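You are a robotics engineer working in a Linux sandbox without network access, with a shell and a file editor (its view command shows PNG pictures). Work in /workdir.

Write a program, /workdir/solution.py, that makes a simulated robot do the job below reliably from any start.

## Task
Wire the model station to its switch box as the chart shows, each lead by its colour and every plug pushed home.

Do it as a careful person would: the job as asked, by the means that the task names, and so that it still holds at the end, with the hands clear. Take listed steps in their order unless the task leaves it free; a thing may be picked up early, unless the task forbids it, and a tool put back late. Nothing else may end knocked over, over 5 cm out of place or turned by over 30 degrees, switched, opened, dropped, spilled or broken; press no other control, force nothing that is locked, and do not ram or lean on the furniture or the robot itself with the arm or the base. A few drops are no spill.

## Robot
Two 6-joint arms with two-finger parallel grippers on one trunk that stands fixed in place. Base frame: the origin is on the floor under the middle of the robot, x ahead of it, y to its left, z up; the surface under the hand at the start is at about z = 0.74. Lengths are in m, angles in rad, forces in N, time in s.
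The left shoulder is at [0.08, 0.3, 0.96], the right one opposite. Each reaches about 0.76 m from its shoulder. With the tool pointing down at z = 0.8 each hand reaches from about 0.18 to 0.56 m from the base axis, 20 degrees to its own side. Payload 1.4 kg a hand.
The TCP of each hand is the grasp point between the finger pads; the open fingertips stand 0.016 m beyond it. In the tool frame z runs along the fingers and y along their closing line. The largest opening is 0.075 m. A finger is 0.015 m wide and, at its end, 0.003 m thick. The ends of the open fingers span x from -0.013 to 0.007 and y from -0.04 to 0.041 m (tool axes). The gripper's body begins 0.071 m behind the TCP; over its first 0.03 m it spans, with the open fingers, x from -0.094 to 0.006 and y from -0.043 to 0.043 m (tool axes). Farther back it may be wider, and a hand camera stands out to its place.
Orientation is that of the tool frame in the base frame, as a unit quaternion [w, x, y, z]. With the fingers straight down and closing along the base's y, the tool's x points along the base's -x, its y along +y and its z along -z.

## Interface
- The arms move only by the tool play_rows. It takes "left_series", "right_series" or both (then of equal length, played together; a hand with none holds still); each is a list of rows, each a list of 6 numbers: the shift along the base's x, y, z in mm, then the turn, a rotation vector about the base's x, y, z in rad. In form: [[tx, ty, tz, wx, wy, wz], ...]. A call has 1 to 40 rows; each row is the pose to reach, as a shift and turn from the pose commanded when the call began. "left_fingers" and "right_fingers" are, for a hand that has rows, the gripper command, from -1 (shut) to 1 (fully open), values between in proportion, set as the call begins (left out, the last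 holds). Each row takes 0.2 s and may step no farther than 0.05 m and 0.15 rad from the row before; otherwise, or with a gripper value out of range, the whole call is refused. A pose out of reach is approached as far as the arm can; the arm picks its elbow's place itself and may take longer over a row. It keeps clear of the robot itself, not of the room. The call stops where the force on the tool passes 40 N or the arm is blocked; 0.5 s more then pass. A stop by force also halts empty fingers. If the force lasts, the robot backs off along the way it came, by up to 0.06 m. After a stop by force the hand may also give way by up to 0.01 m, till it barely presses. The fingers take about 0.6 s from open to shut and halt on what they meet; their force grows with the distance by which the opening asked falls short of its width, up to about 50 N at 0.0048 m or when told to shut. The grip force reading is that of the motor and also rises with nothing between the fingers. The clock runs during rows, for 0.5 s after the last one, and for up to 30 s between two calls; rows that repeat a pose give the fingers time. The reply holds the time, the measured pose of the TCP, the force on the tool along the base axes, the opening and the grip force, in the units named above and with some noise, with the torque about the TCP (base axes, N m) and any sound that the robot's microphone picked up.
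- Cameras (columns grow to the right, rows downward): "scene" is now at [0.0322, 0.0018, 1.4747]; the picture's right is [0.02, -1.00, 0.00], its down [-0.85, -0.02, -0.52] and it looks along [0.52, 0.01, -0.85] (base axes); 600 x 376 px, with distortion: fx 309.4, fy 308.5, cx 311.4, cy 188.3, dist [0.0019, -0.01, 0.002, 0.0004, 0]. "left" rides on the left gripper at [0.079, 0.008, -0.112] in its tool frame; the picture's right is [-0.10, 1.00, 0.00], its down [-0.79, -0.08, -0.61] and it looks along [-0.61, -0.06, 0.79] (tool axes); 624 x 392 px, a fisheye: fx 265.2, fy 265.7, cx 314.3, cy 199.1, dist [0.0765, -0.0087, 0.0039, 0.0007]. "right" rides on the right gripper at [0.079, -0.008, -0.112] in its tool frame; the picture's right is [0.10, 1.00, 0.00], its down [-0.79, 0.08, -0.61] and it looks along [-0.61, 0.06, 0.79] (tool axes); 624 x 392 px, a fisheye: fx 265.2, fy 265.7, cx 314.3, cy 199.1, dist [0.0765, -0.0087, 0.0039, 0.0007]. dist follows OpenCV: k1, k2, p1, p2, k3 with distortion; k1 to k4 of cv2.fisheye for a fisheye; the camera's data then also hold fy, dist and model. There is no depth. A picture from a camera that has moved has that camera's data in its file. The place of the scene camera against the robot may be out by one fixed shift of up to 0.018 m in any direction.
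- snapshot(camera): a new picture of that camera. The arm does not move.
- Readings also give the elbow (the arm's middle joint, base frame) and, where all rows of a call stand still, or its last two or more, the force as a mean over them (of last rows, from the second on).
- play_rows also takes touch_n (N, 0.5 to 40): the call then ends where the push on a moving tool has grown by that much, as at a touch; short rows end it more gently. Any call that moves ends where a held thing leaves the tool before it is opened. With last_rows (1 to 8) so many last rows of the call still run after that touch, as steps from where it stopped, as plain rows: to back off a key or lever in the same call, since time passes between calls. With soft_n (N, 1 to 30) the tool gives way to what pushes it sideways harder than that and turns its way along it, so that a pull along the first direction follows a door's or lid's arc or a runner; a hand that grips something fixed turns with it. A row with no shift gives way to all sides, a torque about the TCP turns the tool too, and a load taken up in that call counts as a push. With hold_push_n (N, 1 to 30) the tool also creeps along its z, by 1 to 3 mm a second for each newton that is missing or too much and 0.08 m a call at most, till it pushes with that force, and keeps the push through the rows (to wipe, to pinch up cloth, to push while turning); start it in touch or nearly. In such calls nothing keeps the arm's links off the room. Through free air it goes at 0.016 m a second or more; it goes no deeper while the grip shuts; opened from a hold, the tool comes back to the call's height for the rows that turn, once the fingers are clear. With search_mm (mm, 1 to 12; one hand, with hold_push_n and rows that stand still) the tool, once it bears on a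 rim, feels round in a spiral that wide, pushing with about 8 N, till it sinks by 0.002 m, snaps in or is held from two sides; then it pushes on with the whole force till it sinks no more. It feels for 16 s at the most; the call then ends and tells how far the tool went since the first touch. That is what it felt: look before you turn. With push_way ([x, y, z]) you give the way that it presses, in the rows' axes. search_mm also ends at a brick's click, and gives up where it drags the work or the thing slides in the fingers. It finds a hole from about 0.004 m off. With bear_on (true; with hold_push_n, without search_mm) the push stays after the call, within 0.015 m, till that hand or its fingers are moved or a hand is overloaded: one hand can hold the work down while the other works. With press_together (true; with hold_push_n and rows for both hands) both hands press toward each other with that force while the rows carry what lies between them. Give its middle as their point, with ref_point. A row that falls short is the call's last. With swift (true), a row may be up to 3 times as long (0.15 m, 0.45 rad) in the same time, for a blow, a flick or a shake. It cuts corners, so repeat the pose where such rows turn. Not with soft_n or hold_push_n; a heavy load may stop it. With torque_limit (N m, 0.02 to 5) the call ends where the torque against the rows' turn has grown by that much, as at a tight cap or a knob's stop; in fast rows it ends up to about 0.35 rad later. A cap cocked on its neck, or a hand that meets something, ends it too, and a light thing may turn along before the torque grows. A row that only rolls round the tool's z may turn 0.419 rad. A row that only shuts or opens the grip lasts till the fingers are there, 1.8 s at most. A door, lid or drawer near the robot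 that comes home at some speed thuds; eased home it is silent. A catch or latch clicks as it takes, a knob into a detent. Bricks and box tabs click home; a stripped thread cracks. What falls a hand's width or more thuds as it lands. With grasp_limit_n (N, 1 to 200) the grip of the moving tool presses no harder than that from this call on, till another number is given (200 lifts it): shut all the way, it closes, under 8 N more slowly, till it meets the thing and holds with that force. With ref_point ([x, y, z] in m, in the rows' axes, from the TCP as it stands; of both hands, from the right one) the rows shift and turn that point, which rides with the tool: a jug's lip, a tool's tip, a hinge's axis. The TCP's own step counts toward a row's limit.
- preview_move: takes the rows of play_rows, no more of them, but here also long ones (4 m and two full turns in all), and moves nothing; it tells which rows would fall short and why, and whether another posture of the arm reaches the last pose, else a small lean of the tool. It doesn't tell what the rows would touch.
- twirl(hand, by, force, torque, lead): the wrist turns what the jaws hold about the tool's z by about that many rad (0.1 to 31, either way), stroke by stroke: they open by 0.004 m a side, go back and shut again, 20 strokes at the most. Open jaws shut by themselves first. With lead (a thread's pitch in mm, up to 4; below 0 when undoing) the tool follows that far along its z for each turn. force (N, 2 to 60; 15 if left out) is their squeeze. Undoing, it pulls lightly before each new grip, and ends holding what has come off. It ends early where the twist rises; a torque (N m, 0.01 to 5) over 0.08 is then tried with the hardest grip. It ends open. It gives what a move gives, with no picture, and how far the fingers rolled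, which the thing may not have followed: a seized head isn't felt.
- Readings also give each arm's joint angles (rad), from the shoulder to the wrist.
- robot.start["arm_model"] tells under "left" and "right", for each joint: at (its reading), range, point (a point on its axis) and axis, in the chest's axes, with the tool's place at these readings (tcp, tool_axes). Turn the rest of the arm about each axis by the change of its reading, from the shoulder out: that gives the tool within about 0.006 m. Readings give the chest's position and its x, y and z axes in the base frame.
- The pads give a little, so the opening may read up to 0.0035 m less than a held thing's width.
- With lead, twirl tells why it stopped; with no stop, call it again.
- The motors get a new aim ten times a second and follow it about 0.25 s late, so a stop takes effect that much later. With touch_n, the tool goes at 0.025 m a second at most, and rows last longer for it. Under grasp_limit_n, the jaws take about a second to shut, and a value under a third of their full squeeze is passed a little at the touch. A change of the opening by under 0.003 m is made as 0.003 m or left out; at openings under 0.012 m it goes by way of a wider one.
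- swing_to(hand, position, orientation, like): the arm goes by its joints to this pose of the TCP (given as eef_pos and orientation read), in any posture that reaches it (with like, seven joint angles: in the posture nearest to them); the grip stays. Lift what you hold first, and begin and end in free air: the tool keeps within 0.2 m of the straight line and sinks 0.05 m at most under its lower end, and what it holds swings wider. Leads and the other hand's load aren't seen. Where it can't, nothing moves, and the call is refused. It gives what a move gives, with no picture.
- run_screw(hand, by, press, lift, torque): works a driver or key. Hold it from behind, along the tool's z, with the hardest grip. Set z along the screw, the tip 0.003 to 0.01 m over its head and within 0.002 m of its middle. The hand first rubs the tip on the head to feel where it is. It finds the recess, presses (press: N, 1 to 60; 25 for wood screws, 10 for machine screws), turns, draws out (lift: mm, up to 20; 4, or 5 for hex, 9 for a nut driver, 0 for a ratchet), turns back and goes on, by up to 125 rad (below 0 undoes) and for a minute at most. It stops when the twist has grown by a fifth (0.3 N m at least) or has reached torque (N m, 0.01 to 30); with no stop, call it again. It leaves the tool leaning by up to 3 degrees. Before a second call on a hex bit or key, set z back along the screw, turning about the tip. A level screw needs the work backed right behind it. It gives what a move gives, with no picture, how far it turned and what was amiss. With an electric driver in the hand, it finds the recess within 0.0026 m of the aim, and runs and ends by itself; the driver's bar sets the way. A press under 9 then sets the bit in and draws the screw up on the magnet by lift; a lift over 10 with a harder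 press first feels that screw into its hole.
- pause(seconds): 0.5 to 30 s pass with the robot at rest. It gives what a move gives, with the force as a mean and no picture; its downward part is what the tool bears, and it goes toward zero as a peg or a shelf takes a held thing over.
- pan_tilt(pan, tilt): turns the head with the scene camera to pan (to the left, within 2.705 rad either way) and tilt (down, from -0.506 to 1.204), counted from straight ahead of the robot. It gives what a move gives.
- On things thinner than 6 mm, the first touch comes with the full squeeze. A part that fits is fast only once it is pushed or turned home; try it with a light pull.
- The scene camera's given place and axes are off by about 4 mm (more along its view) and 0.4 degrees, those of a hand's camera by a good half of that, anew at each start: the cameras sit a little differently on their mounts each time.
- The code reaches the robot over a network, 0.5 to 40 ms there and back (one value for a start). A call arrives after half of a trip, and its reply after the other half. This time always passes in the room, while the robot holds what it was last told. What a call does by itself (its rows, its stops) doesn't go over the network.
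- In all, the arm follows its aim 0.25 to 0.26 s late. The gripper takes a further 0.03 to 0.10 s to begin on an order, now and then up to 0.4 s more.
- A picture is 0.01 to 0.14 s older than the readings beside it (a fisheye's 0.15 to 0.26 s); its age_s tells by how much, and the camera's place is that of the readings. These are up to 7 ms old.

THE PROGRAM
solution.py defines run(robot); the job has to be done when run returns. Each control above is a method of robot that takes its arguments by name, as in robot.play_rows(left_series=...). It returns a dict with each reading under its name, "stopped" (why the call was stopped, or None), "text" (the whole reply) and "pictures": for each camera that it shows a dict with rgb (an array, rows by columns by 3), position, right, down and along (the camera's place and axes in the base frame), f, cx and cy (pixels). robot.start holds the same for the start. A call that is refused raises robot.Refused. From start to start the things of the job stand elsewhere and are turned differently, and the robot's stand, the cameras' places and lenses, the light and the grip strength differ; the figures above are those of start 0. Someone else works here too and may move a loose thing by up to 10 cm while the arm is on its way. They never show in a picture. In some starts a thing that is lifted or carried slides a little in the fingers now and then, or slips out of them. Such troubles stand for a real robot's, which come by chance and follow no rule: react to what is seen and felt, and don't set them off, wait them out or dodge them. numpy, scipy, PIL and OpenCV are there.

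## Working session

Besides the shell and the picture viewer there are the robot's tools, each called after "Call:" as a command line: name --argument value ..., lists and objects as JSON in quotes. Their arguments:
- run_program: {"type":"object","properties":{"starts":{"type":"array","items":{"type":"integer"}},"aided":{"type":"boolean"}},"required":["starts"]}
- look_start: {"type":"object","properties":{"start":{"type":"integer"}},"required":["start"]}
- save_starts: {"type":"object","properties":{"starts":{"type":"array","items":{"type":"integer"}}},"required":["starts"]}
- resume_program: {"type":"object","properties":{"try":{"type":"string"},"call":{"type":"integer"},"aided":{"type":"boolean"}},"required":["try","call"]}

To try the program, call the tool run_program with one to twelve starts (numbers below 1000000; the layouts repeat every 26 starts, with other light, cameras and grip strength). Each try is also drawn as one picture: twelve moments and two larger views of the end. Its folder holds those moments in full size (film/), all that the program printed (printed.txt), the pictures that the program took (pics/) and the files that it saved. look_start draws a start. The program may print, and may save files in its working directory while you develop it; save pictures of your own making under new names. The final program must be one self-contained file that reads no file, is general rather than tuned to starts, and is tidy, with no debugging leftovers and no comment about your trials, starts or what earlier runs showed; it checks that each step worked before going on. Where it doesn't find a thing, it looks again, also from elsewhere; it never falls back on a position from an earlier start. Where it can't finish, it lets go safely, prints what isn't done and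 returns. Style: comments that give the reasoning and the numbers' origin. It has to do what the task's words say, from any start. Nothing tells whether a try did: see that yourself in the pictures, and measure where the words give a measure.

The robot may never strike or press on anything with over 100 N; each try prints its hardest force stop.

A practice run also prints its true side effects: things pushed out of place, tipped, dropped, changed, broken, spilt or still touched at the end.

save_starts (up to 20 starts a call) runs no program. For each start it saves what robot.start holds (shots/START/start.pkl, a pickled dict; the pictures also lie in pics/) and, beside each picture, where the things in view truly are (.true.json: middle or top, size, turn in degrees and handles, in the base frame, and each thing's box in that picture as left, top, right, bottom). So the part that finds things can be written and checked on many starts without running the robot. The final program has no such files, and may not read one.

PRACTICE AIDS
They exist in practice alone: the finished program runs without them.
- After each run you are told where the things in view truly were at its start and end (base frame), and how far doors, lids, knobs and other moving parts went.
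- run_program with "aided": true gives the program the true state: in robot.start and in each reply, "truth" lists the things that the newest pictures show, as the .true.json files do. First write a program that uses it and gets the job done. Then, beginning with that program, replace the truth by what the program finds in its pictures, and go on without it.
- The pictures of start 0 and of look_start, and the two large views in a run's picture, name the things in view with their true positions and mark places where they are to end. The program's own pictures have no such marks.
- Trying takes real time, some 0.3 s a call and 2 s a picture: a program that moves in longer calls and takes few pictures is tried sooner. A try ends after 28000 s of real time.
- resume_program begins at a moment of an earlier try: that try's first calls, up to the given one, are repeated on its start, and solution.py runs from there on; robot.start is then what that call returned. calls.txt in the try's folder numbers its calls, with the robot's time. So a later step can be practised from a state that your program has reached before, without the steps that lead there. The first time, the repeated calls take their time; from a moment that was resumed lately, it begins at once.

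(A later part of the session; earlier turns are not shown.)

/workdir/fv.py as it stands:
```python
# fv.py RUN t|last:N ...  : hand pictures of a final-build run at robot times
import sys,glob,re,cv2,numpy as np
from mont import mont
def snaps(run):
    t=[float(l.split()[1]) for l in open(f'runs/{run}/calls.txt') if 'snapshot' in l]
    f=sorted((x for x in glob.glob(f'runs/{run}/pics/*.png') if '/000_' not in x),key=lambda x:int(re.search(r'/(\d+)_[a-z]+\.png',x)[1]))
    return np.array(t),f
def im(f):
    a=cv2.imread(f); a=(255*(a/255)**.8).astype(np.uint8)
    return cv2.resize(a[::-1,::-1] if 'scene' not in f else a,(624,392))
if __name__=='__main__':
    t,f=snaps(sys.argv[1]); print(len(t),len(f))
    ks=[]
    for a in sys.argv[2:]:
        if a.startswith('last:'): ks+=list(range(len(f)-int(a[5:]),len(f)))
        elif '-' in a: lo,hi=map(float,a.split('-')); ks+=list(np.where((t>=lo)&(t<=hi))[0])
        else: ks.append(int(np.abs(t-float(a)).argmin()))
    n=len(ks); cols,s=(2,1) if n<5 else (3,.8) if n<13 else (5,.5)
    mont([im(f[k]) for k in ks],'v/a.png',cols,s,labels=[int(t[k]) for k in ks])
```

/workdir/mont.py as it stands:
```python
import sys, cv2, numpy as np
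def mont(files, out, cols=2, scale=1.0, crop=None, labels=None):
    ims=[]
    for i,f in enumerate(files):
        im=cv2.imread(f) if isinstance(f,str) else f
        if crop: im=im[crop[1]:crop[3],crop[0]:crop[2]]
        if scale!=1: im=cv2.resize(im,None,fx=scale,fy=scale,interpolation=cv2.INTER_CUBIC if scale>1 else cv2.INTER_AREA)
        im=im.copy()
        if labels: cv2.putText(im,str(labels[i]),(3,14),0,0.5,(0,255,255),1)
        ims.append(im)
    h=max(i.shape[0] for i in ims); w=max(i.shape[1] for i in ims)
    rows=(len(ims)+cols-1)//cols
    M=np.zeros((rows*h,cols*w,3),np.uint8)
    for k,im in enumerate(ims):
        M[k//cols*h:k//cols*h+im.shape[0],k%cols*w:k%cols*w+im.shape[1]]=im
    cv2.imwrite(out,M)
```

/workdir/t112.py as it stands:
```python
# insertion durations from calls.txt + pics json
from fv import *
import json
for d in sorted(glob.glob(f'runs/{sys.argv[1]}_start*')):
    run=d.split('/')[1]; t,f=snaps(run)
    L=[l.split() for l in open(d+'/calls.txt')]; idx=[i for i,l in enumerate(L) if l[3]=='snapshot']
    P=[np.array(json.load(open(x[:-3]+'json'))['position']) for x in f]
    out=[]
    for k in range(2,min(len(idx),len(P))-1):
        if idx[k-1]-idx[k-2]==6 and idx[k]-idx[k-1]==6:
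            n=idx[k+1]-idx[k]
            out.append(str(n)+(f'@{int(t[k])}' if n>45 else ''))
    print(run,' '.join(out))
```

View /workdir/v/a.png

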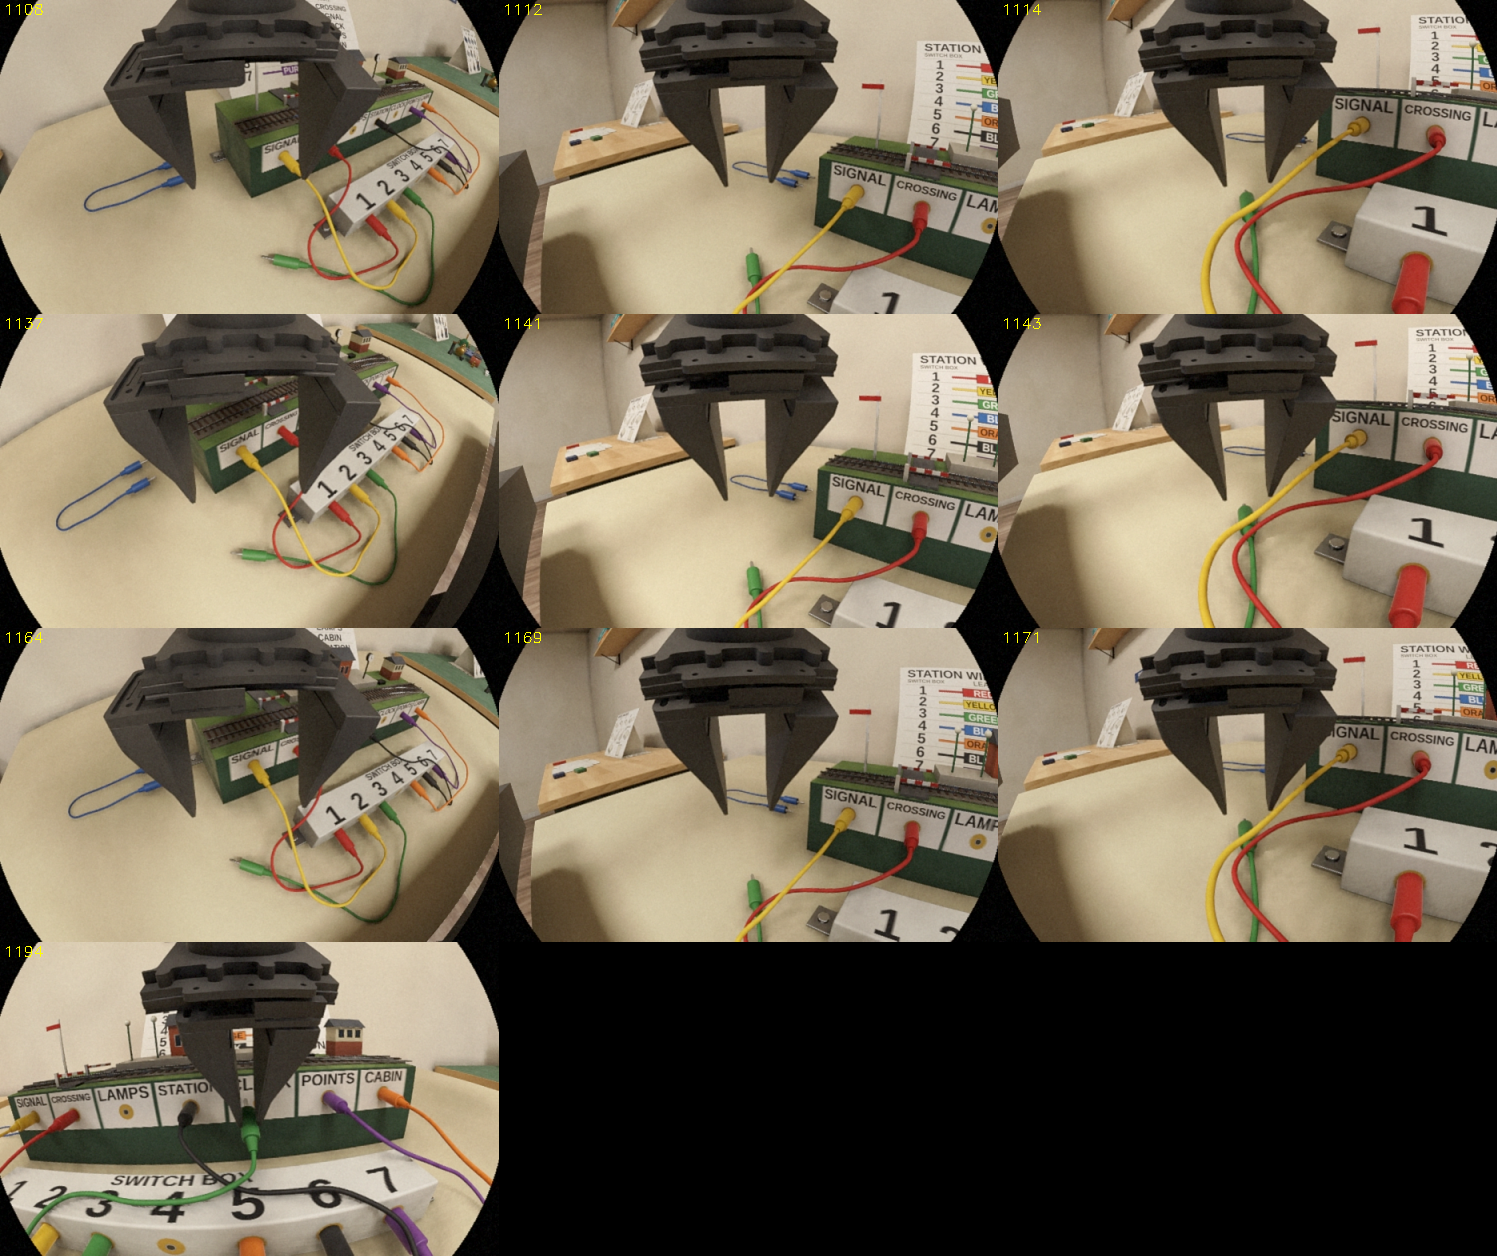

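```bash
cd /workdir; cat > solution.py <<'EOF'
def run(robot):
    print(robot.start["text"])
EOF
```

```text
(no output)
```

Call:
resume_program --try "054_start268" --call 857

```text
start 268: the program ran to its end; ended at 1224 s after 0 calls; force stops 2, the hardest at 46 N; side effects: halt green lead b is still touched; picture: runs/056_start268/film.png
truly, at the start (base frame, m): red lead middle [0.2, 0.232, 0.743]; red plug middle [0.195, 0.14, 0.746], turned -177.0 degrees; red plug middle [0.235, 0.146, 0.746], turned 15.0 degrees; yellow lead middle [0.243, 0.305, 0.743]; yellow plug middle [0.242, 0.213, 0.746], turned 16.0 degrees; yellow plug middle [0.281, 0.221, 0.746], turned 174.0 degrees; green lead middle [0.366, 0.272, 0.743]; green plug middle [0.321, 0.191, 0.746], turned 157.0 degrees; green plug middle [0.36, 0.18, 0.746], turned 157.0 degrees; blue lead middle [0.515, 0.352, 0.743]; blue plug middle [0.496, 0.262, 0.746], turned 5.0 degrees; blue plug middle [0.536, 0.262, 0.746], turned 29.0 degrees; orange lead middle [0.195, -0.408, 0.743]; orange plug middle [0.177, -0.318, 0.746], turned 6.0 degrees; orange plug middle [0.217, -0.319, 0.746], turned 6.0 degrees; black lead middle [0.312, -0.469, 0.743]
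truly, at the end (base frame, m): red lead middle [0.317, 0.116, 0.761]; red plug middle [0.414, 0.074, 0.798], turned 90.0 degrees; red plug middle [0.309, 0.076, 0.758], turned 92.0 degrees; yellow lead middle [0.292, 0.107, 0.765]; yellow plug middle [0.414, 0.136, 0.798], turned 89.0 degrees; yellow plug middle [0.309, 0.034, 0.758], turned -100.0 degrees; green lead middle [0.283, 0.091, 0.757]; green plug middle [0.309, -0.008, 0.758], turned 138.0 degrees; green plug middle [0.364, 0.209, 0.746], turned -23.0 degrees; blue lead middle [0.515, 0.352, 0.743]; blue plug middle [0.496, 0.262, 0.746], turned 8.0 degrees; blue plug middle [0.536, 0.262, 0.746], turned 28.0 degrees; orange lead middle [0.294, -0.18, 0.775]; orange plug middle [0.414, -0.236, 0.798], turned 91.0 degrees; orange plug middle [0.309, -0.092, 0.758], turned -88.0 degrees; black lead middle [0.313, -0.124, 0.771]
time_s: 1223.7
left_eef_pos: [0.3644, 0.2104, 0.7686]
left_orientation: [0.281, -0.499, 0.81, 0.128]
left_force: [-1.8, 0.6, 5.4]
left_ft_torque: [-0.08, 0.09, -0.01]
left_finger_gap: 0.0
left_grip_force: 35.6
left_joint angles: [0.48, 0.445, 0.0, 2.253, 0.363, 2.194, 1.559]
left_elbow: [0.1781, 0.238, 1.1979]
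right_eef_pos: [0.2651, -0.4511, 1.0013]
right_orientation: [-0.005, 0.005, 1.0, -0.002]
right_force: [-0.5, 0.3, -0.6]
right_ft_torque: [-0.04, 0.0, -0.02]
right_finger_gap: 0.022
right_grip_force: 0.1
right_joint angles: [-0.541, 0.082, 0.0, 1.656, 1.41, 1.58, -0.532]
right_elbow: [0.0961, -0.322, 1.2229]
left joints allow a turn about the tool's z of: [3.84, -0.349]
chest position: [-0.0001, 0.0, 0.9599]
chest axes: [[1.0, 0.0, 0.0001], [0.0, 1.0, 0.0], [-0.0001, 0.0, 1.0]]
head pan, tilt: [-0.002, 1.002]
stops so far: 2, the hardest at 46 N
```

```bash
cd /workdir && cp final_v17.py solution.py
```

```text
(no output)
```

```bash
cd /workdir && cmp solution.py final_v17.py && head -32 solution.py && grep -n -i -E "trial|\bstarts?\b.*#|#.*\bstarts?\b|earlier|debug|DEV|NOTE\(|TRACE|open\(|pickle|truth" solution.py | head -20
```

```text
"""Wires the model station to its switch box: seven leads, each by its colour, every plug pushed home.

1. The head's camera finds the station. Each hand's camera then looks at the sockets from several sides, which tells
   how far the arm's readings are off; every later picture that shows them refines that.
2. The hands' cameras go over the table and find the loose plugs by colour and outline.
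3. Lead by lead, a plug is picked up, touched to the face beside its socket to learn where the pin is, led into the
   hole and pushed until it snaps. Plugs that are in the way or lie badly are first laid elsewhere.
4. Every plug is looked at once more, and seen to if it stands out.

A step that fails raises a Setback; the hands are then emptied, and the job goes on by looking again.
Lengths are in m, angles in rad and forces in N, unless a comment says otherwise.
"""
import re

import cv2
import numpy as np
from scipy.spatial.transform import Rotation

TABLE = 0.74
UP = np.array([0.0, 0.0, 1.0])
rad = np.radians


# ---------------------------------------------------------------- geometry

def unit(v):
    v = np.asarray(v, float)
    return v / np.linalg.norm(v, axis=-1, keepdims=True)


def rotm(vector):
    return cv2.Rodrigues(np.array(vector, float).reshape(3, 1))[0]
312:            count = next((k for k, (_, (_, R)) in enumerate(path[:40]) if np.trace(R @ R0.T) < -0.5), 40)
637:                    trial = start + [dx, 0, yaw]
638:                    score, shift = self.front.slide(view, trial, sideways, 0)
640:                        best, pose = score, np.r_[self.station.world(shift, trial)[:2], trial[2]]
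1305:            via.append(self.rig.box.world([-0.09, start[1], 0.05]))  # keeps what trails off the box's corner
```

Call:
run_program --starts '[274,275,276,277,278,279,280,281,282,283,284,285]'

```text
start 274: the program ran to its end; ended at 1201 s after 855 calls; force stops 0; side effects: none; picture: runs/057_start274/film.png
truly, at the start (base frame, m): red lead middle [0.227, 0.232, 0.743]; red plug middle [0.229, 0.14, 0.746], turned -173.0 degrees; red plug middle [0.268, 0.149, 0.746], turned 19.0 degrees; yellow lead middle [0.318, 0.203, 0.743]; yellow plug middle [0.354, 0.118, 0.746], turned 40.0 degrees; yellow plug middle [0.387, 0.141, 0.746], turned -164.0 degrees; green lead middle [0.481, 0.307, 0.743]; green plug middle [0.443, 0.223, 0.746], turned 161.0 degrees; green plug middle [0.482, 0.215, 0.746], turned 162.0 degrees; blue lead middle [0.606, 0.318, 0.743]; blue plug middle [0.557, 0.24, 0.746], turned -16.0 degrees; blue plug middle [0.594, 0.226, 0.746], turned 8.0 degrees; orange lead middle [0.223, -0.37, 0.743]; orange plug middle [0.228, -0.279, 0.746], turned -11.0 degrees; orange plug middle [0.266, -0.289, 0.746], turned -5.0 degrees; black lead middle [0.473, -0.413, 0.743]
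truly, at the end (base frame, m): red lead middle [0.345, 0.055, 0.766]; red plug middle [0.359, 0.026, 0.758], turned 92.0 degrees; red plug middle [0.464, 0.024, 0.798], turned 92.0 degrees; yellow lead middle [0.339, 0.058, 0.768]; yellow plug middle [0.359, -0.016, 0.758], turned 92.0 degrees; yellow plug middle [0.464, 0.086, 0.798], turned 98.0 degrees; green lead middle [0.376, -0.078, 0.777]; green plug middle [0.359, -0.058, 0.758], turned -100.0 degrees; green plug middle [0.464, -0.162, 0.798], turned 92.0 degrees; blue lead middle [0.34, -0.042, 0.765]; blue plug middle [0.359, -0.1, 0.758], turned 104.0 degrees; blue plug middle [0.464, -0.038, 0.798], turned -133.0 degrees; orange lead middle [0.345, -0.235, 0.777]; orange plug middle [0.464, -0.286, 0.798], turned -91.0 degrees; orange plug middle [0.359, -0.142, 0.758], turned -86.0 degrees; black lead middle [0.366, -0.177, 0.771]
All plugs are home.

start 275: the program ran to its end; ended at 1329 s after 967 calls; force stops 0; side effects: none; picture: runs/057_start275/film.png
truly, at the start (base frame, m): red lead middle [0.265, 0.202, 0.743]; red plug middle [0.239, 0.113, 0.746], turned 170.0 degrees; red plug middle [0.279, 0.111, 0.746], turned 2.0 degrees; yellow lead middle [0.277, 0.267, 0.744]; yellow plug middle [0.314, 0.183, 0.746], turned 37.0 degrees; yellow plug middle [0.347, 0.207, 0.746], turned 37.0 degrees; green lead middle [0.393, 0.275, 0.743]; green plug middle [0.404, 0.184, 0.746], turned -168.0 degrees; green plug middle [0.442, 0.197, 0.746], turned -167.0 degrees; blue lead middle [0.466, 0.356, 0.743]; blue plug middle [0.503, 0.272, 0.746], turned 40.0 degrees; blue plug middle [0.535, 0.295, 0.746], turned 65.0 degrees; orange lead middle [0.229, -0.328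, 0.743]; orange plug middle [0.251, -0.239, 0.746], turned -21.0 degrees; orange plug middle [0.287, -0.257, 0.746], turned -17.0 degrees; black lead middle [0.348, -0.454, 0.743]
truly, at the end (base frame, m): red lead middle [0.347, 0.107, 0.768]; red plug middle [0.359, 0.076, 0.758], turned -93.0 degrees; red plug middle [0.464, 0.074, 0.798], turned 100.0 degrees; yellow lead middle [0.351, 0.105, 0.775]; yellow plug middle [0.464, 0.136, 0.798], turned 94.0 degrees; yellow plug middle [0.359, 0.034, 0.758], turned 91.0 degrees; green lead middle [0.376, -0.028, 0.777]; green plug middle [0.359, -0.008, 0.758], turned -94.0 degrees; green plug middle [0.464, -0.112, 0.798], turned 57.0 degrees; blue lead middle [0.344, 0.013, 0.768]; blue plug middle [0.464, 0.012, 0.798], turned 90.0 degrees; blue plug middle [0.359, -0.05, 0.758], turned 100.0 degrees; orange lead middle [0.344, -0.182, 0.769]; orange plug middle [0.464, -0.236, 0.798], turned -85.0 degrees; orange plug middle [0.359, -0.092, 0.758], turned -89.0 degrees; black lead middle [0.363, -0.124, 0.77]
All plugs are home.

start 276: the program ran to its end; ended at 1554 s after 1061 calls; force stops 1, the hardest at 40 N; side effects: none; picture: runs/057_start276/film.png
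truly, at the start (base frame, m): red lead middle [0.195, 0.453, 0.743]; red plug middle [0.192, 0.361, 0.746], turned -175.0 degrees; red plug middle [0.232, 0.368, 0.746], turned 17.0 degrees; yellow lead middle [0.28, 0.39, 0.743]; yellow plug middle [0.297, 0.3, 0.746], turned 27.0 degrees; yellow plug middle [0.333, 0.315, 0.746], turned -176.0 degrees; green lead middle [0.4, 0.435, 0.743]; green plug middle [0.375, 0.347, 0.746], turned 170.0 degrees; green plug middle [0.415, 0.344, 0.746], turned 170.0 degrees; blue lead middle [0.528, 0.468, 0.743]; orange lead middle [0.226, -0.243, 0.743]; orange plug middle [0.203, -0.154, 0.746], turned 10.0 degrees; orange plug middle [0.243, -0.153, 0.746], turned 10.0 degrees; black lead middle [0.313, -0.382, 0.743]; black plug middle [0.309, -0.289, 0.746], turned 165.0 degrees; black plug middle [0.348, -0.296, 0.746], turned 160.0 degrees
truly, at the end (base frame, m): red lead middle [0.308, 0.214, 0.761]; red plug middle [0.414, 0.174, 0.798], turned -90.0 degrees; red plug middle [0.309, 0.176, 0.758], turned -92.0 degrees; yellow lead middle [0.293, 0.211, 0.761]; yellow plug middle [0.309, 0.134, 0.758], turned 91.0 degrees; yellow plug middle [0.414, 0.236, 0.798], turned 92.0 degrees; green lead middle [0.322, 0.07, 0.788]; green plug middle [0.309, 0.092, 0.758], turned -94.0 degrees; green plug middle [0.414, -0.012, 0.798], turned 93.0 degrees; blue lead middle [0.292, 0.112, 0.765]; blue plug middle [0.309, 0.05, 0.758], turned -91.0 degrees; blue plug middle [0.414, 0.112, 0.798], turned 89.0 degrees; orange lead middle [0.3, -0.063, 0.774]; orange plug middle [0.414, -0.136, 0.798], turned 89.0 degrees; orange plug middle [0.309, 0.008, 0.758], turned -22.0 degrees; black lead middle [0.314, -0.026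, 0.772]
red plug in station socket CROSSING: the plug has slid in the fingers
blue plug in switch box socket 4: the fingers do not hold the plug by its body (0.0 m)
blue plug in switch box socket 4: the fingers do not hold the plug by its body (0.0 m)
All plugs are home.

start 277: the program ran to its end; ended at 1202 s after 855 calls; force stops 0; side effects: none; picture: runs/057_start277/film.png
truly, at the start (base frame, m): red lead middle [0.322, 0.331, 0.743]; red plug middle [0.315, 0.239, 0.746], turned -179.0 degrees; red plug middle [0.355, 0.245, 0.746], turned 12.0 degrees; yellow lead middle [0.337, 0.21, 0.745]; yellow plug middle [0.282, 0.133, 0.746], turned -14.0 degrees; yellow plug middle [0.32, 0.123, 0.746], turned -14.0 degrees; green lead middle [0.423, 0.286, 0.743]; green plug middle [0.399, 0.197, 0.746], turned 171.0 degrees; green plug middle [0.439, 0.196, 0.746], turned 171.0 degrees; blue lead middle [0.619, 0.366, 0.743]; blue plug middle [0.63, 0.274, 0.746], turned 23.0 degrees; blue plug middle [0.668, 0.287, 0.746], turned 47.0 degrees; orange lead middle [0.35, -0.421, 0.744]; orange plug middle [0.286, -0.354, 0.746], turned 33.0 degrees; orange plug middle [0.321, -0.334, 0.746], turned 31.0 degrees; black lead middle [0.4, -0.395, 0.743]
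truly, at the end (base frame, m): red lead middle [0.398, 0.109, 0.767]; red plug middle [0.409, 0.076, 0.758], turned 91.0 degrees; red plug middle [0.514, 0.074, 0.798], turned -91.0 degrees; yellow lead middle [0.392, 0.114, 0.765]; yellow plug middle [0.409, 0.034, 0.758], turned 91.0 degrees; yellow plug middle [0.514, 0.136, 0.798], turned -91.0 degrees; green lead middle [0.421, -0.029, 0.782]; green plug middle [0.409, -0.008, 0.758], turned -99.0 degrees; green plug middle [0.514, -0.112, 0.798], turned 91.0 degrees; blue lead middle [0.391, 0.009, 0.764]; blue plug middle [0.409, -0.05, 0.758], turned 90.0 degrees; blue plug middle [0.514, 0.012, 0.798], turned -90.0 degrees; orange lead middle [0.395, -0.185, 0.766]; orange plug middle [0.409, -0.092, 0.758], turned 68.0 degrees; orange plug middle [0.514, -0.236, 0.798], turned 81.0 degrees; black lead middle [0.412, -0.124, 0.77]
All plugs are home.

start 278: the program ran to its end; ended at 1371 s after 961 calls; force stops 0; side effects: none; picture: runs/057_start278/film.png
truly, at the start (base frame, m): red lead middle [0.296, 0.158, 0.743]; red plug middle [0.269, 0.069, 0.746], turned 169.0 degrees; red plug middle [0.309, 0.066, 0.746], turned 1.0 degrees; yellow lead middle [0.374, 0.224, 0.743]; yellow plug middle [0.348, 0.135, 0.746], turned 0.0 degrees; yellow plug middle [0.387, 0.132, 0.746], turned 157.0 degrees; green lead middle [0.496, 0.159, 0.743]; green plug middle [0.43, 0.096, 0.746], turned 139.0 degrees; green plug middle [0.463, 0.073, 0.746], turned 140.0 degrees; blue lead middle [0.643, 0.215, 0.743]; blue plug middle [0.629, 0.124, 0.746], turned 7.0 degrees; blue plug middle [0.669, 0.127, 0.746], turned 32.0 degrees; orange lead middle [0.317, -0.465, 0.743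]; orange plug middle [0.294, -0.376, 0.746], turned 10.0 degrees; orange plug middle [0.334, -0.374, 0.746], turned 12.0 degrees; black lead middle [0.332, -0.53, 0.744]
truly, at the end (base frame, m): red lead middle [0.355, 0.012, 0.764]; red plug middle [0.359, -0.024, 0.758], turned -93.0 degrees; red plug middle [0.464, -0.026, 0.798], turned -141.0 degrees; yellow lead middle [0.344, 0.012, 0.76]; yellow plug middle [0.359, -0.066, 0.758], turned 93.0 degrees; yellow plug middle [0.464, 0.036, 0.798], turned 95.0 degrees; green lead middle [0.349, -0.177, 0.777]; green plug middle [0.359, -0.108, 0.758], turned 93.0 degrees; green plug middle [0.464, -0.212, 0.798], turned 92.0 degrees; blue lead middle [0.341, -0.092, 0.765]; blue plug middle [0.359, -0.15, 0.758], turned 90.0 degrees; blue plug middle [0.464, -0.088, 0.798], turned 90.0 degrees; orange lead middle [0.345, -0.285, 0.765]; orange plug middle [0.359, -0.192, 0.758], turned -89.0 degrees; orange plug middle [0.464, -0.336, 0.798], turned 84.0 degrees; black lead middle [0.363, -0.224, 0.771]
green plug in station socket CLOCK: the fingers do not hold the plug by its body (0.0 m)
green plug in station socket CLOCK: the fingers do not hold the plug by its body (0.0 m)
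green plug in station socket CLOCK: the fingers do not hold the plug by its body (0.0 m)
All plugs are home.

start 279: the program ran to its end; ended at 1371 s after 943 calls; force stops 0; side effects: none; picture: runs/057_start279/film.png
truly, at the start (base frame, m): red lead middle [0.243, 0.25, 0.743]; red plug middle [0.195, 0.171, 0.746], turned 155.0 degrees; red plug middle [0.233, 0.158, 0.746], turned -13.0 degrees; yellow lead middle [0.36, 0.377, 0.743]; yellow plug middle [0.306, 0.302, 0.746], turned -10.0 degrees; yellow plug middle [0.343, 0.286, 0.746], turned 166.0 degrees; green lead middle [0.335, 0.287, 0.743]; green plug middle [0.286, 0.21, 0.746], turned 148.0 degrees; green plug middle [0.323, 0.196, 0.746], turned 103.0 degrees; blue lead middle [0.448, 0.36, 0.743]; blue plug middle [0.441, 0.268, 0.746], turned 12.0 degrees; blue plug middle [0.48, 0.273, 0.746], turned 36.0 degrees; orange lead middle [0.26, -0.505, 0.743]; orange plug middle [0.236, -0.416, 0.746], turned 10.0 degrees; orange plug middle [0.276, -0.414, 0.746], turned 10.0 degrees; black lead middle [0.362, -0.427, 0.743]
truly, at the end (base frame, m): red lead middle [0.302, 0.111, 0.763]; red plug middle [0.309, 0.076, 0.758], turned -93.0 degrees; red plug middle [0.414, 0.074, 0.798], turned 92.0 degrees; yellow lead middle [0.291, 0.109, 0.762]; yellow plug middle [0.309, 0.034, 0.758], turned 107.0 degrees; yellow plug middle [0.414, 0.136, 0.798], turned 94.0 degrees; green lead middle [0.302, -0.064, 0.776]; green plug middle [0.414, -0.112, 0.798], turned 87.0 degrees; green plug middle [0.309, -0.008, 0.758], turned 94.0 degrees; blue lead middle [0.293, 0.012, 0.77]; blue plug middle [0.414, 0.012, 0.798], turned 91.0 degrees; blue plug middle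 [0.309, -0.05, 0.758], turned -112.0 degrees; orange lead middle [0.295, -0.173, 0.778]; orange plug middle [0.414, -0.236, 0.798], turned 90.0 degrees; orange plug middle [0.309, -0.092, 0.758], turned -89.0 degrees; black lead middle [0.316, -0.127, 0.773]
All plugs are home.

start 280: the program ran to its end; ended at 1422 s after 1013 calls; force stops 1, the hardest at 40 N; side effects: none; picture: runs/057_start280/film.png
truly, at the start (base frame, m): red lead middle [0.371, 0.228, 0.743]; red plug middle [0.335, 0.156, 0.746], turned 137.0 degrees; red plug middle [0.368, 0.134, 0.746], turned 22.0 degrees; yellow lead middle [0.41, 0.372, 0.743]; yellow plug middle [0.393, 0.277, 0.746], turned 6.0 degrees; yellow plug middle [0.432, 0.286, 0.746], turned 179.0 degrees; green lead middle [0.464, 0.374, 0.745]; green plug middle [0.476, 0.285, 0.746], turned -163.0 degrees; green plug middle [0.514, 0.295, 0.746], turned -161.0 degrees; blue lead middle [0.682, 0.359, 0.743]; orange lead middle [0.291, -0.411, 0.743]; orange plug middle [0.292, -0.319, 0.746], turned -5.0 degrees; orange plug middle [0.331, -0.328, 0.746], turned -4.0 degrees; black lead middle [0.36, -0.306, 0.743]; black plug middle [0.329, -0.219, 0.746], turned -177.0 degrees; black plug middle [0.368, -0.214, 0.746], turned 177.0 degrees
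truly, at the end (base frame, m): red lead middle [0.393, 0.1, 0.765]; red plug middle [0.409, 0.076, 0.758], turned 91.0 degrees; red plug middle [0.514, 0.074, 0.798], turned -100.0 degrees; yellow lead middle [0.423, 0.054, 0.787]; yellow plug middle [0.409, 0.034, 0.758], turned 90.0 degrees; yellow plug middle [0.514, 0.136, 0.798], turned 93.0 degrees; green lead middle [0.419, -0.034, 0.782]; green plug middle [0.409, -0.008, 0.758], turned 91.0 degrees; green plug middle [0.514, -0.112, 0.798], turned 89.0 degrees; blue lead middle [0.39, 0.008, 0.765]; blue plug middle [0.409, -0.05, 0.758], turned 89.0 degrees; blue plug middle [0.514, 0.012, 0.798], turned -94.0 degrees; orange lead middle [0.394, -0.185, 0.766]; orange plug middle [0.406, -0.092, 0.758], turned -99.0 degrees; orange plug middle [0.514, -0.236, 0.798], turned 86.0 degrees; black lead middle [0.416, -0.085, 0.767]
blue plug in switch box socket 4: the plug has slid in the fingers
All plugs are home.

start 281: the program ran to its end; ended at 1414 s after 1015 calls; force stops 0; side effects: none; picture: runs/057_start281/film.png
truly, at the start (base frame, m): red lead middle [0.43, 0.482, 0.743]; red plug middle [0.369, 0.412, 0.746], turned 148.0 degrees; red plug middle [0.404, 0.393, 0.746], turned 152.0 degrees; yellow lead middle [0.489, 0.489, 0.743]; yellow plug middle [0.461, 0.402, 0.746], turned -15.0 degrees; yellow plug middle [0.5, 0.396, 0.746], turned 17.0 degrees; green lead middle [0.456, 0.396, 0.743]; green plug middle [0.42, 0.311, 0.746], turned 11.0 degrees; green plug middle [0.459, 0.304, 0.746], turned 158.0 degrees; blue lead middle [0.624, 0.515, 0.743]; orange lead middle [0.419, -0.193, 0.743]; orange plug middle [0.399, -0.104, 0.746], turned 10.0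 degrees; orange plug middle [0.439, -0.103, 0.746], turned 5.0 degrees; black lead middle [0.49, -0.259, 0.743]; black plug middle [0.449, -0.177, 0.746], turned -168.0 degrees; black plug middle [0.487, -0.167, 0.746], turned -172.0 degrees
truly, at the end (base frame, m): red lead middle [0.437, 0.233, 0.764]; red plug middle [0.459, 0.226, 0.758], turned -92.0 degrees; red plug middle [0.564, 0.224, 0.798], turned -120.0 degrees; yellow lead middle [0.44, 0.259, 0.774]; yellow plug middle [0.564, 0.286, 0.798], turned 76.0 degrees; yellow plug middle [0.459, 0.184, 0.758], turned -91.0 degrees; green lead middle [0.46, 0.116, 0.782]; green plug middle [0.459, 0.142, 0.758], turned -98.0 degrees; green plug middle [0.564, 0.038, 0.798], turned 90.0 degrees; blue lead middle [0.442, 0.16, 0.763]; blue plug middle [0.459, 0.1, 0.758], turned 90.0 degrees; blue plug middle [0.564, 0.162, 0.798], turned 94.0 degrees; orange lead middle [0.445, -0.035, 0.766]; orange plug middle [0.459, 0.058, 0.758], turned -89.0 degrees; orange plug middle [0.564, -0.086, 0.798], turned 98.0 degrees; black lead middle [0.464, 0.026, 0.771]
All plugs are home.

start 282: the program ran to its end; ended at 1148 s after 838 calls; force stops 1, the hardest at 40 N; side effects: none; picture: runs/057_start282/film.png
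truly, at the start (base frame, m): red lead middle [0.367, 0.447, 0.743]; red plug middle [0.32, 0.368, 0.746], turned 157.0 degrees; red plug middle [0.358, 0.355, 0.746], turned 123.0 degrees; yellow lead middle [0.399, 0.366, 0.743]; yellow plug middle [0.394, 0.272, 0.746], turned 20.0 degrees; yellow plug middle [0.432, 0.284, 0.746], turned -177.0 degrees; green lead middle [0.534, 0.41, 0.743]; green plug middle [0.479, 0.336, 0.746], turned 149.0 degrees; green plug middle [0.516, 0.32, 0.746], turned 150.0 degrees; blue lead middle [0.656, 0.38, 0.743]; blue plug middle [0.662, 0.288, 0.746], turned 20.0 degrees; blue plug middle [0.7, 0.299, 0.746], turned 44.0 degrees; orange lead middle [0.293, -0.337, 0.743]; orange plug middle [0.333, -0.255, 0.746], turned -31.0 degrees; orange plug middle [0.365, -0.28, 0.746], turned -31.0 degrees; black lead middle [0.43, -0.329, 0.743]
truly, at the end (base frame, m): red lead middle [0.404, 0.161, 0.764]; red plug middle [0.409, 0.126, 0.758], turned -92.0 degrees; red plug middle [0.514, 0.124, 0.798], turned 93.0 degrees; yellow lead middle [0.396, 0.165, 0.761]; yellow plug middle [0.409, 0.084, 0.758], turned 92.0 degrees; yellow plug middle [0.514, 0.186, 0.798], turned 95.0 degrees; green lead middle [0.425, 0.023, 0.777]; green plug middle [0.409, 0.042, 0.758], turned 94.0 degrees; green plug middle [0.514, -0.062, 0.798], turned 88.0 degrees; blue lead middle [0.391, 0.059, 0.764]; blue plug middle [0.409, 0.0, 0.758], turned 90.0 degrees; blue plug middle [0.514, 0.062, 0.798], turned -104.0 degrees; orange lead middle [0.395, -0.135, 0.765]; orange plug middle [0.409, -0.042, 0.758], turned -84.0 degrees; orange plug middle [0.514, -0.186, 0.798], turned 78.0 degrees; black lead middle [0.416, -0.076, 0.772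]
All plugs are home.

start 283: the program ran to its end; ended at 1348 s after 985 calls; force stops 0; side effects: none; picture: runs/057_start283/film.png
truly, at the start (base frame, m): red lead middle [0.337, 0.284, 0.743]; red plug middle [0.303, 0.198, 0.746], turned 165.0 degrees; red plug middle [0.343, 0.192, 0.746], turned -3.0 degrees; yellow lead middle [0.462, 0.314, 0.743]; yellow plug middle [0.433, 0.226, 0.746], turned -2.0 degrees; yellow plug middle [0.473, 0.222, 0.746], turned 158.0 degrees; green lead middle [0.51, 0.386, 0.743]; green plug middle [0.492, 0.296, 0.746], turned 174.0 degrees; green plug middle [0.532, 0.297, 0.746], turned 174.0 degrees; blue lead middle [0.66, 0.429, 0.743]; blue plug middle [0.63, 0.342, 0.746], turned -3.0 degrees; blue plug middle [0.669, 0.337, 0.746], turned 22.0 degrees; orange lead middle [0.372, -0.322, 0.743]; orange plug middle [0.343, -0.235, 0.746], turned 14.0 degrees; orange plug middle [0.383, -0.23, 0.746], turned 14.0 degrees; black lead middle [0.523, -0.46, 0.743]
truly, at the end (base frame, m): red lead middle [0.396, 0.155, 0.77]; red plug middle [0.409, 0.126, 0.758], turned -92.0 degrees; red plug middle [0.514, 0.124, 0.798], turned 94.0 degrees; yellow lead middle [0.389, 0.156, 0.769]; yellow plug middle [0.409, 0.084, 0.758], turned 98.0 degrees; yellow plug middle [0.514, 0.186, 0.798], turned 95.0 degrees; green lead middle [0.427, 0.024, 0.777]; green plug middle [0.409, 0.042, 0.758], turned 97.0 degrees; green plug middle [0.514, -0.062, 0.798], turned -92.0 degrees; blue lead middle [0.391, 0.059, 0.764]; blue plug middle [0.409, 0.0, 0.758], turned -93.0 degrees; blue plug middle [0.514, 0.062, 0.798], turned -94.0 degrees; orange lead middle [0.393, -0.135, 0.773];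 orange plug middle [0.409, -0.042, 0.758], turned -87.0 degrees; orange plug middle [0.514, -0.186, 0.798], turned 54.0 degrees; black lead middle [0.418, -0.077, 0.772]
purple plug in switch box socket 7: the fingers do not hold the plug by its body (0.0 m)
purple plug in switch box socket 7: the plug is not where it was
purple plug in switch box socket 7: the plug is not where it was
All plugs are home.

start 284: the program ran to its end; ended at 1300 s after 941 calls; force stops 0; side effects: none; picture: runs/057_start284/film.png
truly, at the start (base frame, m): red lead middle [0.362, 0.264, 0.743]; red plug middle [0.329, 0.178, 0.746], turned 166.0 degrees; red plug middle [0.369, 0.172, 0.746], turned -2.0 degrees; yellow lead middle [0.412, 0.421, 0.743]; yellow plug middle [0.395, 0.33, 0.746], turned 6.0 degrees; yellow plug middle [0.435, 0.332, 0.746], turned 164.0 degrees; green lead middle [0.496, 0.347, 0.743]; green plug middle [0.48, 0.256, 0.746], turned 176.0 degrees; green plug middle [0.52, 0.258, 0.746], turned 176.0 degrees; blue lead middle [0.687, 0.375, 0.743]; blue plug middle [0.643, 0.294, 0.746], turned -12.0 degrees; blue plug middle [0.682, 0.283, 0.746], turned 12.0 degrees; orange lead middle [0.337, -0.292, 0.743]; orange plug middle [0.337, -0.2, 0.746], turned -4.0 degrees; orange plug middle [0.376, -0.208, 0.746], turned -4.0 degrees; black lead middle [0.505, -0.322, 0.743]
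truly, at the end (base frame, m): red lead middle [0.396, 0.155, 0.771]; red plug middle [0.409, 0.126, 0.758], turned 90.0 degrees; red plug middle [0.514, 0.124, 0.798], turned 118.0 degrees; yellow lead middle [0.388, 0.156, 0.771]; yellow plug middle [0.409, 0.084, 0.758], turned 92.0 degrees; yellow plug middle [0.514, 0.186, 0.798], turned 108.0 degrees; green lead middle [0.426, 0.024, 0.777]; green plug middle [0.409, 0.042, 0.758], turned 91.0 degrees; green plug middle [0.514, -0.062, 0.798], turned -81.0 degrees; blue lead middle [0.41, -0.001, 0.771]; blue plug middle [0.409, 0.0, 0.758], turned -90.0 degrees; blue plug middle [0.514, 0.062, 0.798], turned -88.0 degrees; orange lead middle [0.395, -0.135, 0.765]; orange plug middle [0.409, -0.042, 0.758], turned 79.0 degrees; orange plug middle [0.514, -0.186, 0.798], turned 85.0 degrees; black lead middle [0.417, -0.076, 0.771]
blue plug in switch box socket 4: the plug has slid in the fingers
All plugs are home.

start 285: the program ran to its end; ended at 1264 s after 919 calls; force stops 0; side effects: none; picture: runs/057_start285/film.png
truly, at the start (base frame, m): red lead middle [0.295, 0.239, 0.743]; red plug middle [0.288, 0.15, 0.746], turned 177.0 degrees; red plug middle [0.328, 0.15, 0.746], turned 79.0 degrees; yellow lead middle [0.336, 0.312, 0.743]; yellow plug middle [0.289, 0.233, 0.746], turned -17.0 degrees; yellow plug middle [0.327, 0.22, 0.746], turned 9.0 degrees; green lead middle [0.43, 0.307, 0.743]; green plug middle [0.436, 0.215, 0.746], turned -171.0 degrees; green plug middle [0.474, 0.226, 0.746], turned -170.0 degrees; blue lead middle [0.65, 0.27, 0.743]; blue plug middle [0.625, 0.181, 0.746], turned 1.0 degrees; blue plug middle [0.665, 0.179, 0.746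], turned 25.0 degrees; orange lead middle [0.323, -0.306, 0.744]; orange plug middle [0.293, -0.233, 0.746], turned 32.0 degrees; orange plug middle [0.327, -0.212, 0.746], turned 35.0 degrees; black lead middle [0.32, -0.425, 0.743]
truly, at the end (base frame, m): red lead middle [0.354, 0.108, 0.764]; red plug middle [0.359, 0.076, 0.758], turned -96.0 degrees; red plug middle [0.464, 0.074, 0.798], turned 99.0 degrees; yellow lead middle [0.342, 0.113, 0.764]; yellow plug middle [0.359, 0.034, 0.758], turned 147.0 degrees; yellow plug middle [0.464, 0.136, 0.798], turned 106.0 degrees; green lead middle [0.375, -0.027, 0.777]; green plug middle [0.359, -0.008, 0.758], turned 91.0 degrees; green plug middle [0.464, -0.112, 0.798], turned 90.0 degrees; blue lead middle [0.344, 0.016, 0.767]; blue plug middle [0.359, -0.05, 0.758], turned -90.0 degrees; blue plug middle [0.464, 0.012, 0.798], turned 87.0 degrees; orange lead middle [0.345, -0.18, 0.777]; orange plug middle [0.464, -0.236, 0.798], turned 91.0 degrees; orange plug middle [0.359, -0.092, 0.758], turned -83.0 degrees; black lead middle [0.36, -0.122, 0.77]
All plugs are home.
```

Call:
save_starts --starts '[274,275,276,277,278,279,280,281,282,283,284,285]'

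```text
shots/274: start.pkl, pics/000_scene.true.json, pics/000_right.true.json, pics/000_left.true.json
shots/275: start.pkl, pics/000_scene.true.json, pics/000_right.true.json, pics/000_left.true.json
shots/276: start.pkl, pics/000_scene.true.json, pics/000_right.true.json, pics/000_left.true.json
shots/277: start.pkl, pics/000_scene.true.json, pics/000_right.true.json, pics/000_left.true.json
shots/278: start.pkl, pics/000_scene.true.json, pics/000_right.true.json, pics/000_left.true.json
shots/279: start.pkl, pics/000_scene.true.json, pics/000_right.true.json, pics/000_left.true.json
shots/280: start.pkl, pics/000_scene.true.json, pics/000_right.true.json, pics/000_left.true.json
shots/281: start.pkl, pics/000_scene.true.json, pics/000_right.true.json, pics/000_left.true.json
shots/282: start.pkl, pics/000_scene.true.json, pics/000_right.true.json, pics/000_left.true.json
shots/283: start.pkl, pics/000_scene.true.json, pics/000_right.true.json, pics/000_left.true.json
shots/284: start.pkl, pics/000_scene.true.json, pics/000_right.true.json, pics/000_left.true.json
shots/285: start.pkl, pics/000_scene.true.json, pics/000_right.true.json, pics/000_left.true.json
```

```bash
cd /workdir; cat fh.py; cat fz.py; python t112.py 057 | grep -A3 280 | cut -c1-400
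```

```text
# fh.py RUN:t ... : the three insertion pictures ending at time t, zoomed on the fingers
from fv import *
ims=[];labs=[]
for a in sys.argv[1:]:
    run,tt=a.split(':'); run=run.replace('_','_start'); t,f=snaps(run); k=int(np.abs(t-float(tt)).argmin())
    for j in (k-1,k):
        c=im(f[j])[130:270,235:385]
        ims.append(cv2.resize((255*(c/255)**.75).astype(np.uint8),None,fx=2.6,fy=2.6,interpolation=cv2.INTER_CUBIC)); labs.append(f'{run[9:]}:{int(t[j])}')
mont(ims,'v/b.png',4,1,labels=labs)
# fz.py RUN x y z times... : zoom on a point
import json
from fv import *
exec(open('src/a_geom.py').read())
t,f=snaps(sys.argv[1]); P=np.array(sys.argv[2:5],float); ims=[];labs=[]
ks=[]
for a in sys.argv[5:]:
    ks+=list(range(len(f)-int(a[5:]),len(f))) if a.startswith('last') else [int(np.abs(t-float(a)).argmin())]
for k in ks:
    a=cv2.imread(f[k]); d=json.load(open(f[k][:-3]+'json')); d['rgb']=a
    u,v=View(d).project(P)
    c=cv2.getRectSubPix(a,(130,100),(float(np.clip(u,0,620)),float(np.clip(v,0,390))))[::-1,::-1]
    ims.append(cv2.resize((255*(c/255)**.7).astype(np.uint8),None,fx=3,fy=3,interpolation=cv2.INTER_CUBIC)); labs.append(int(t[k]))
mont(ims,'v/b.png',4,1,labels=labs)
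057_start280 15 14 16 14 37 15 15 16 14 16 14 16 16 17
057_start281 15 15 16 14 14 16 16 14 16 14 27 14 16 16
057_start282 15 14 16 14 14 17 15 16 16 16 15 24 14 15
057_start283 15 15 14 14 15 16 14 15 15 15 16 24 15 16
```

```bash
cd /workdir && python - <<'EOF'
from fv import *
t,f=snaps('057_start280'); print([int(x) for x in t[(t>250)&(t<760)]], t[-12:])
EOF
python fv.py 057_start280 370-620
```

```text
[250, 252, 271, 277, 283, 309, 315, 317, 351, 357, 364, 396, 401, 403, 424, 429, 436, 460, 465, 467, 490, 495, 502, 587, 593, 595, 614, 620, 627, 655, 661, 663, 697, 703, 710, 736, 741, 743] [1327.6 1329.5 1348.9 1354.9 1361.4 1397.  1399.7 1402.4 1405.2 1407.5
 1415.3 1418. ]
138 138
```

View /workdir/v/a.png

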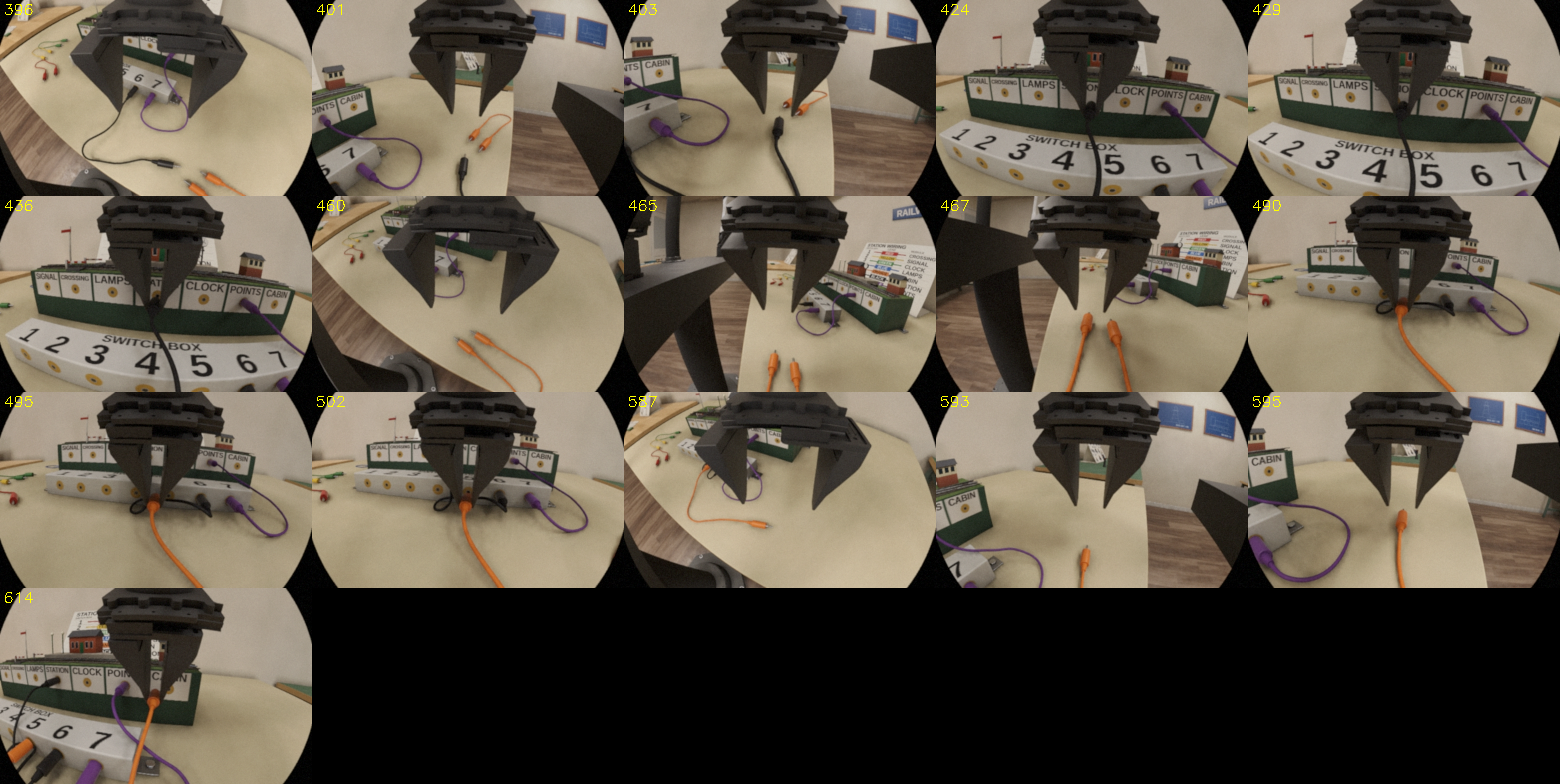

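```bash
cd /workdir && python fz.py 057_start280 0.41 -0.092 0.758 490 495 502 587 1361 1399.7 1402.4 1405.2 1407.5 1415 1418; awk '$2>502 && $2<588' runs/057_start280/calls.txt | awk '{printf "%s:%s%s ", $1,$2,substr($4,1,2)}'
```

```text
367:503.1pl 368:504.0pl 369:504.9pl 370:505.8pl 371:506.7pl 372:508.7pl 373:510.4pl 374:512.1pl 375:513.8pl 376:518.4pl 377:519.9pl 378:524.4pl 379:529.8pl 380:533.1pl 381:535.0pl 382:535.9pl 383:536.9pl 384:537.8pl 385:538.7pl 386:539.6pl 387:541.7pl 388:544.9pl 389:546.4pl 390:550.9pl 391:552.5pl 392:557.0pl 393:558.5pl 394:563.0pl 395:564.4pl 396:568.9pl 397:572.2pl 398:578.7pl 399:580.3pl 400:584.4pl 401:585.3sw 402:587.6pl 403:587.6sn 
```

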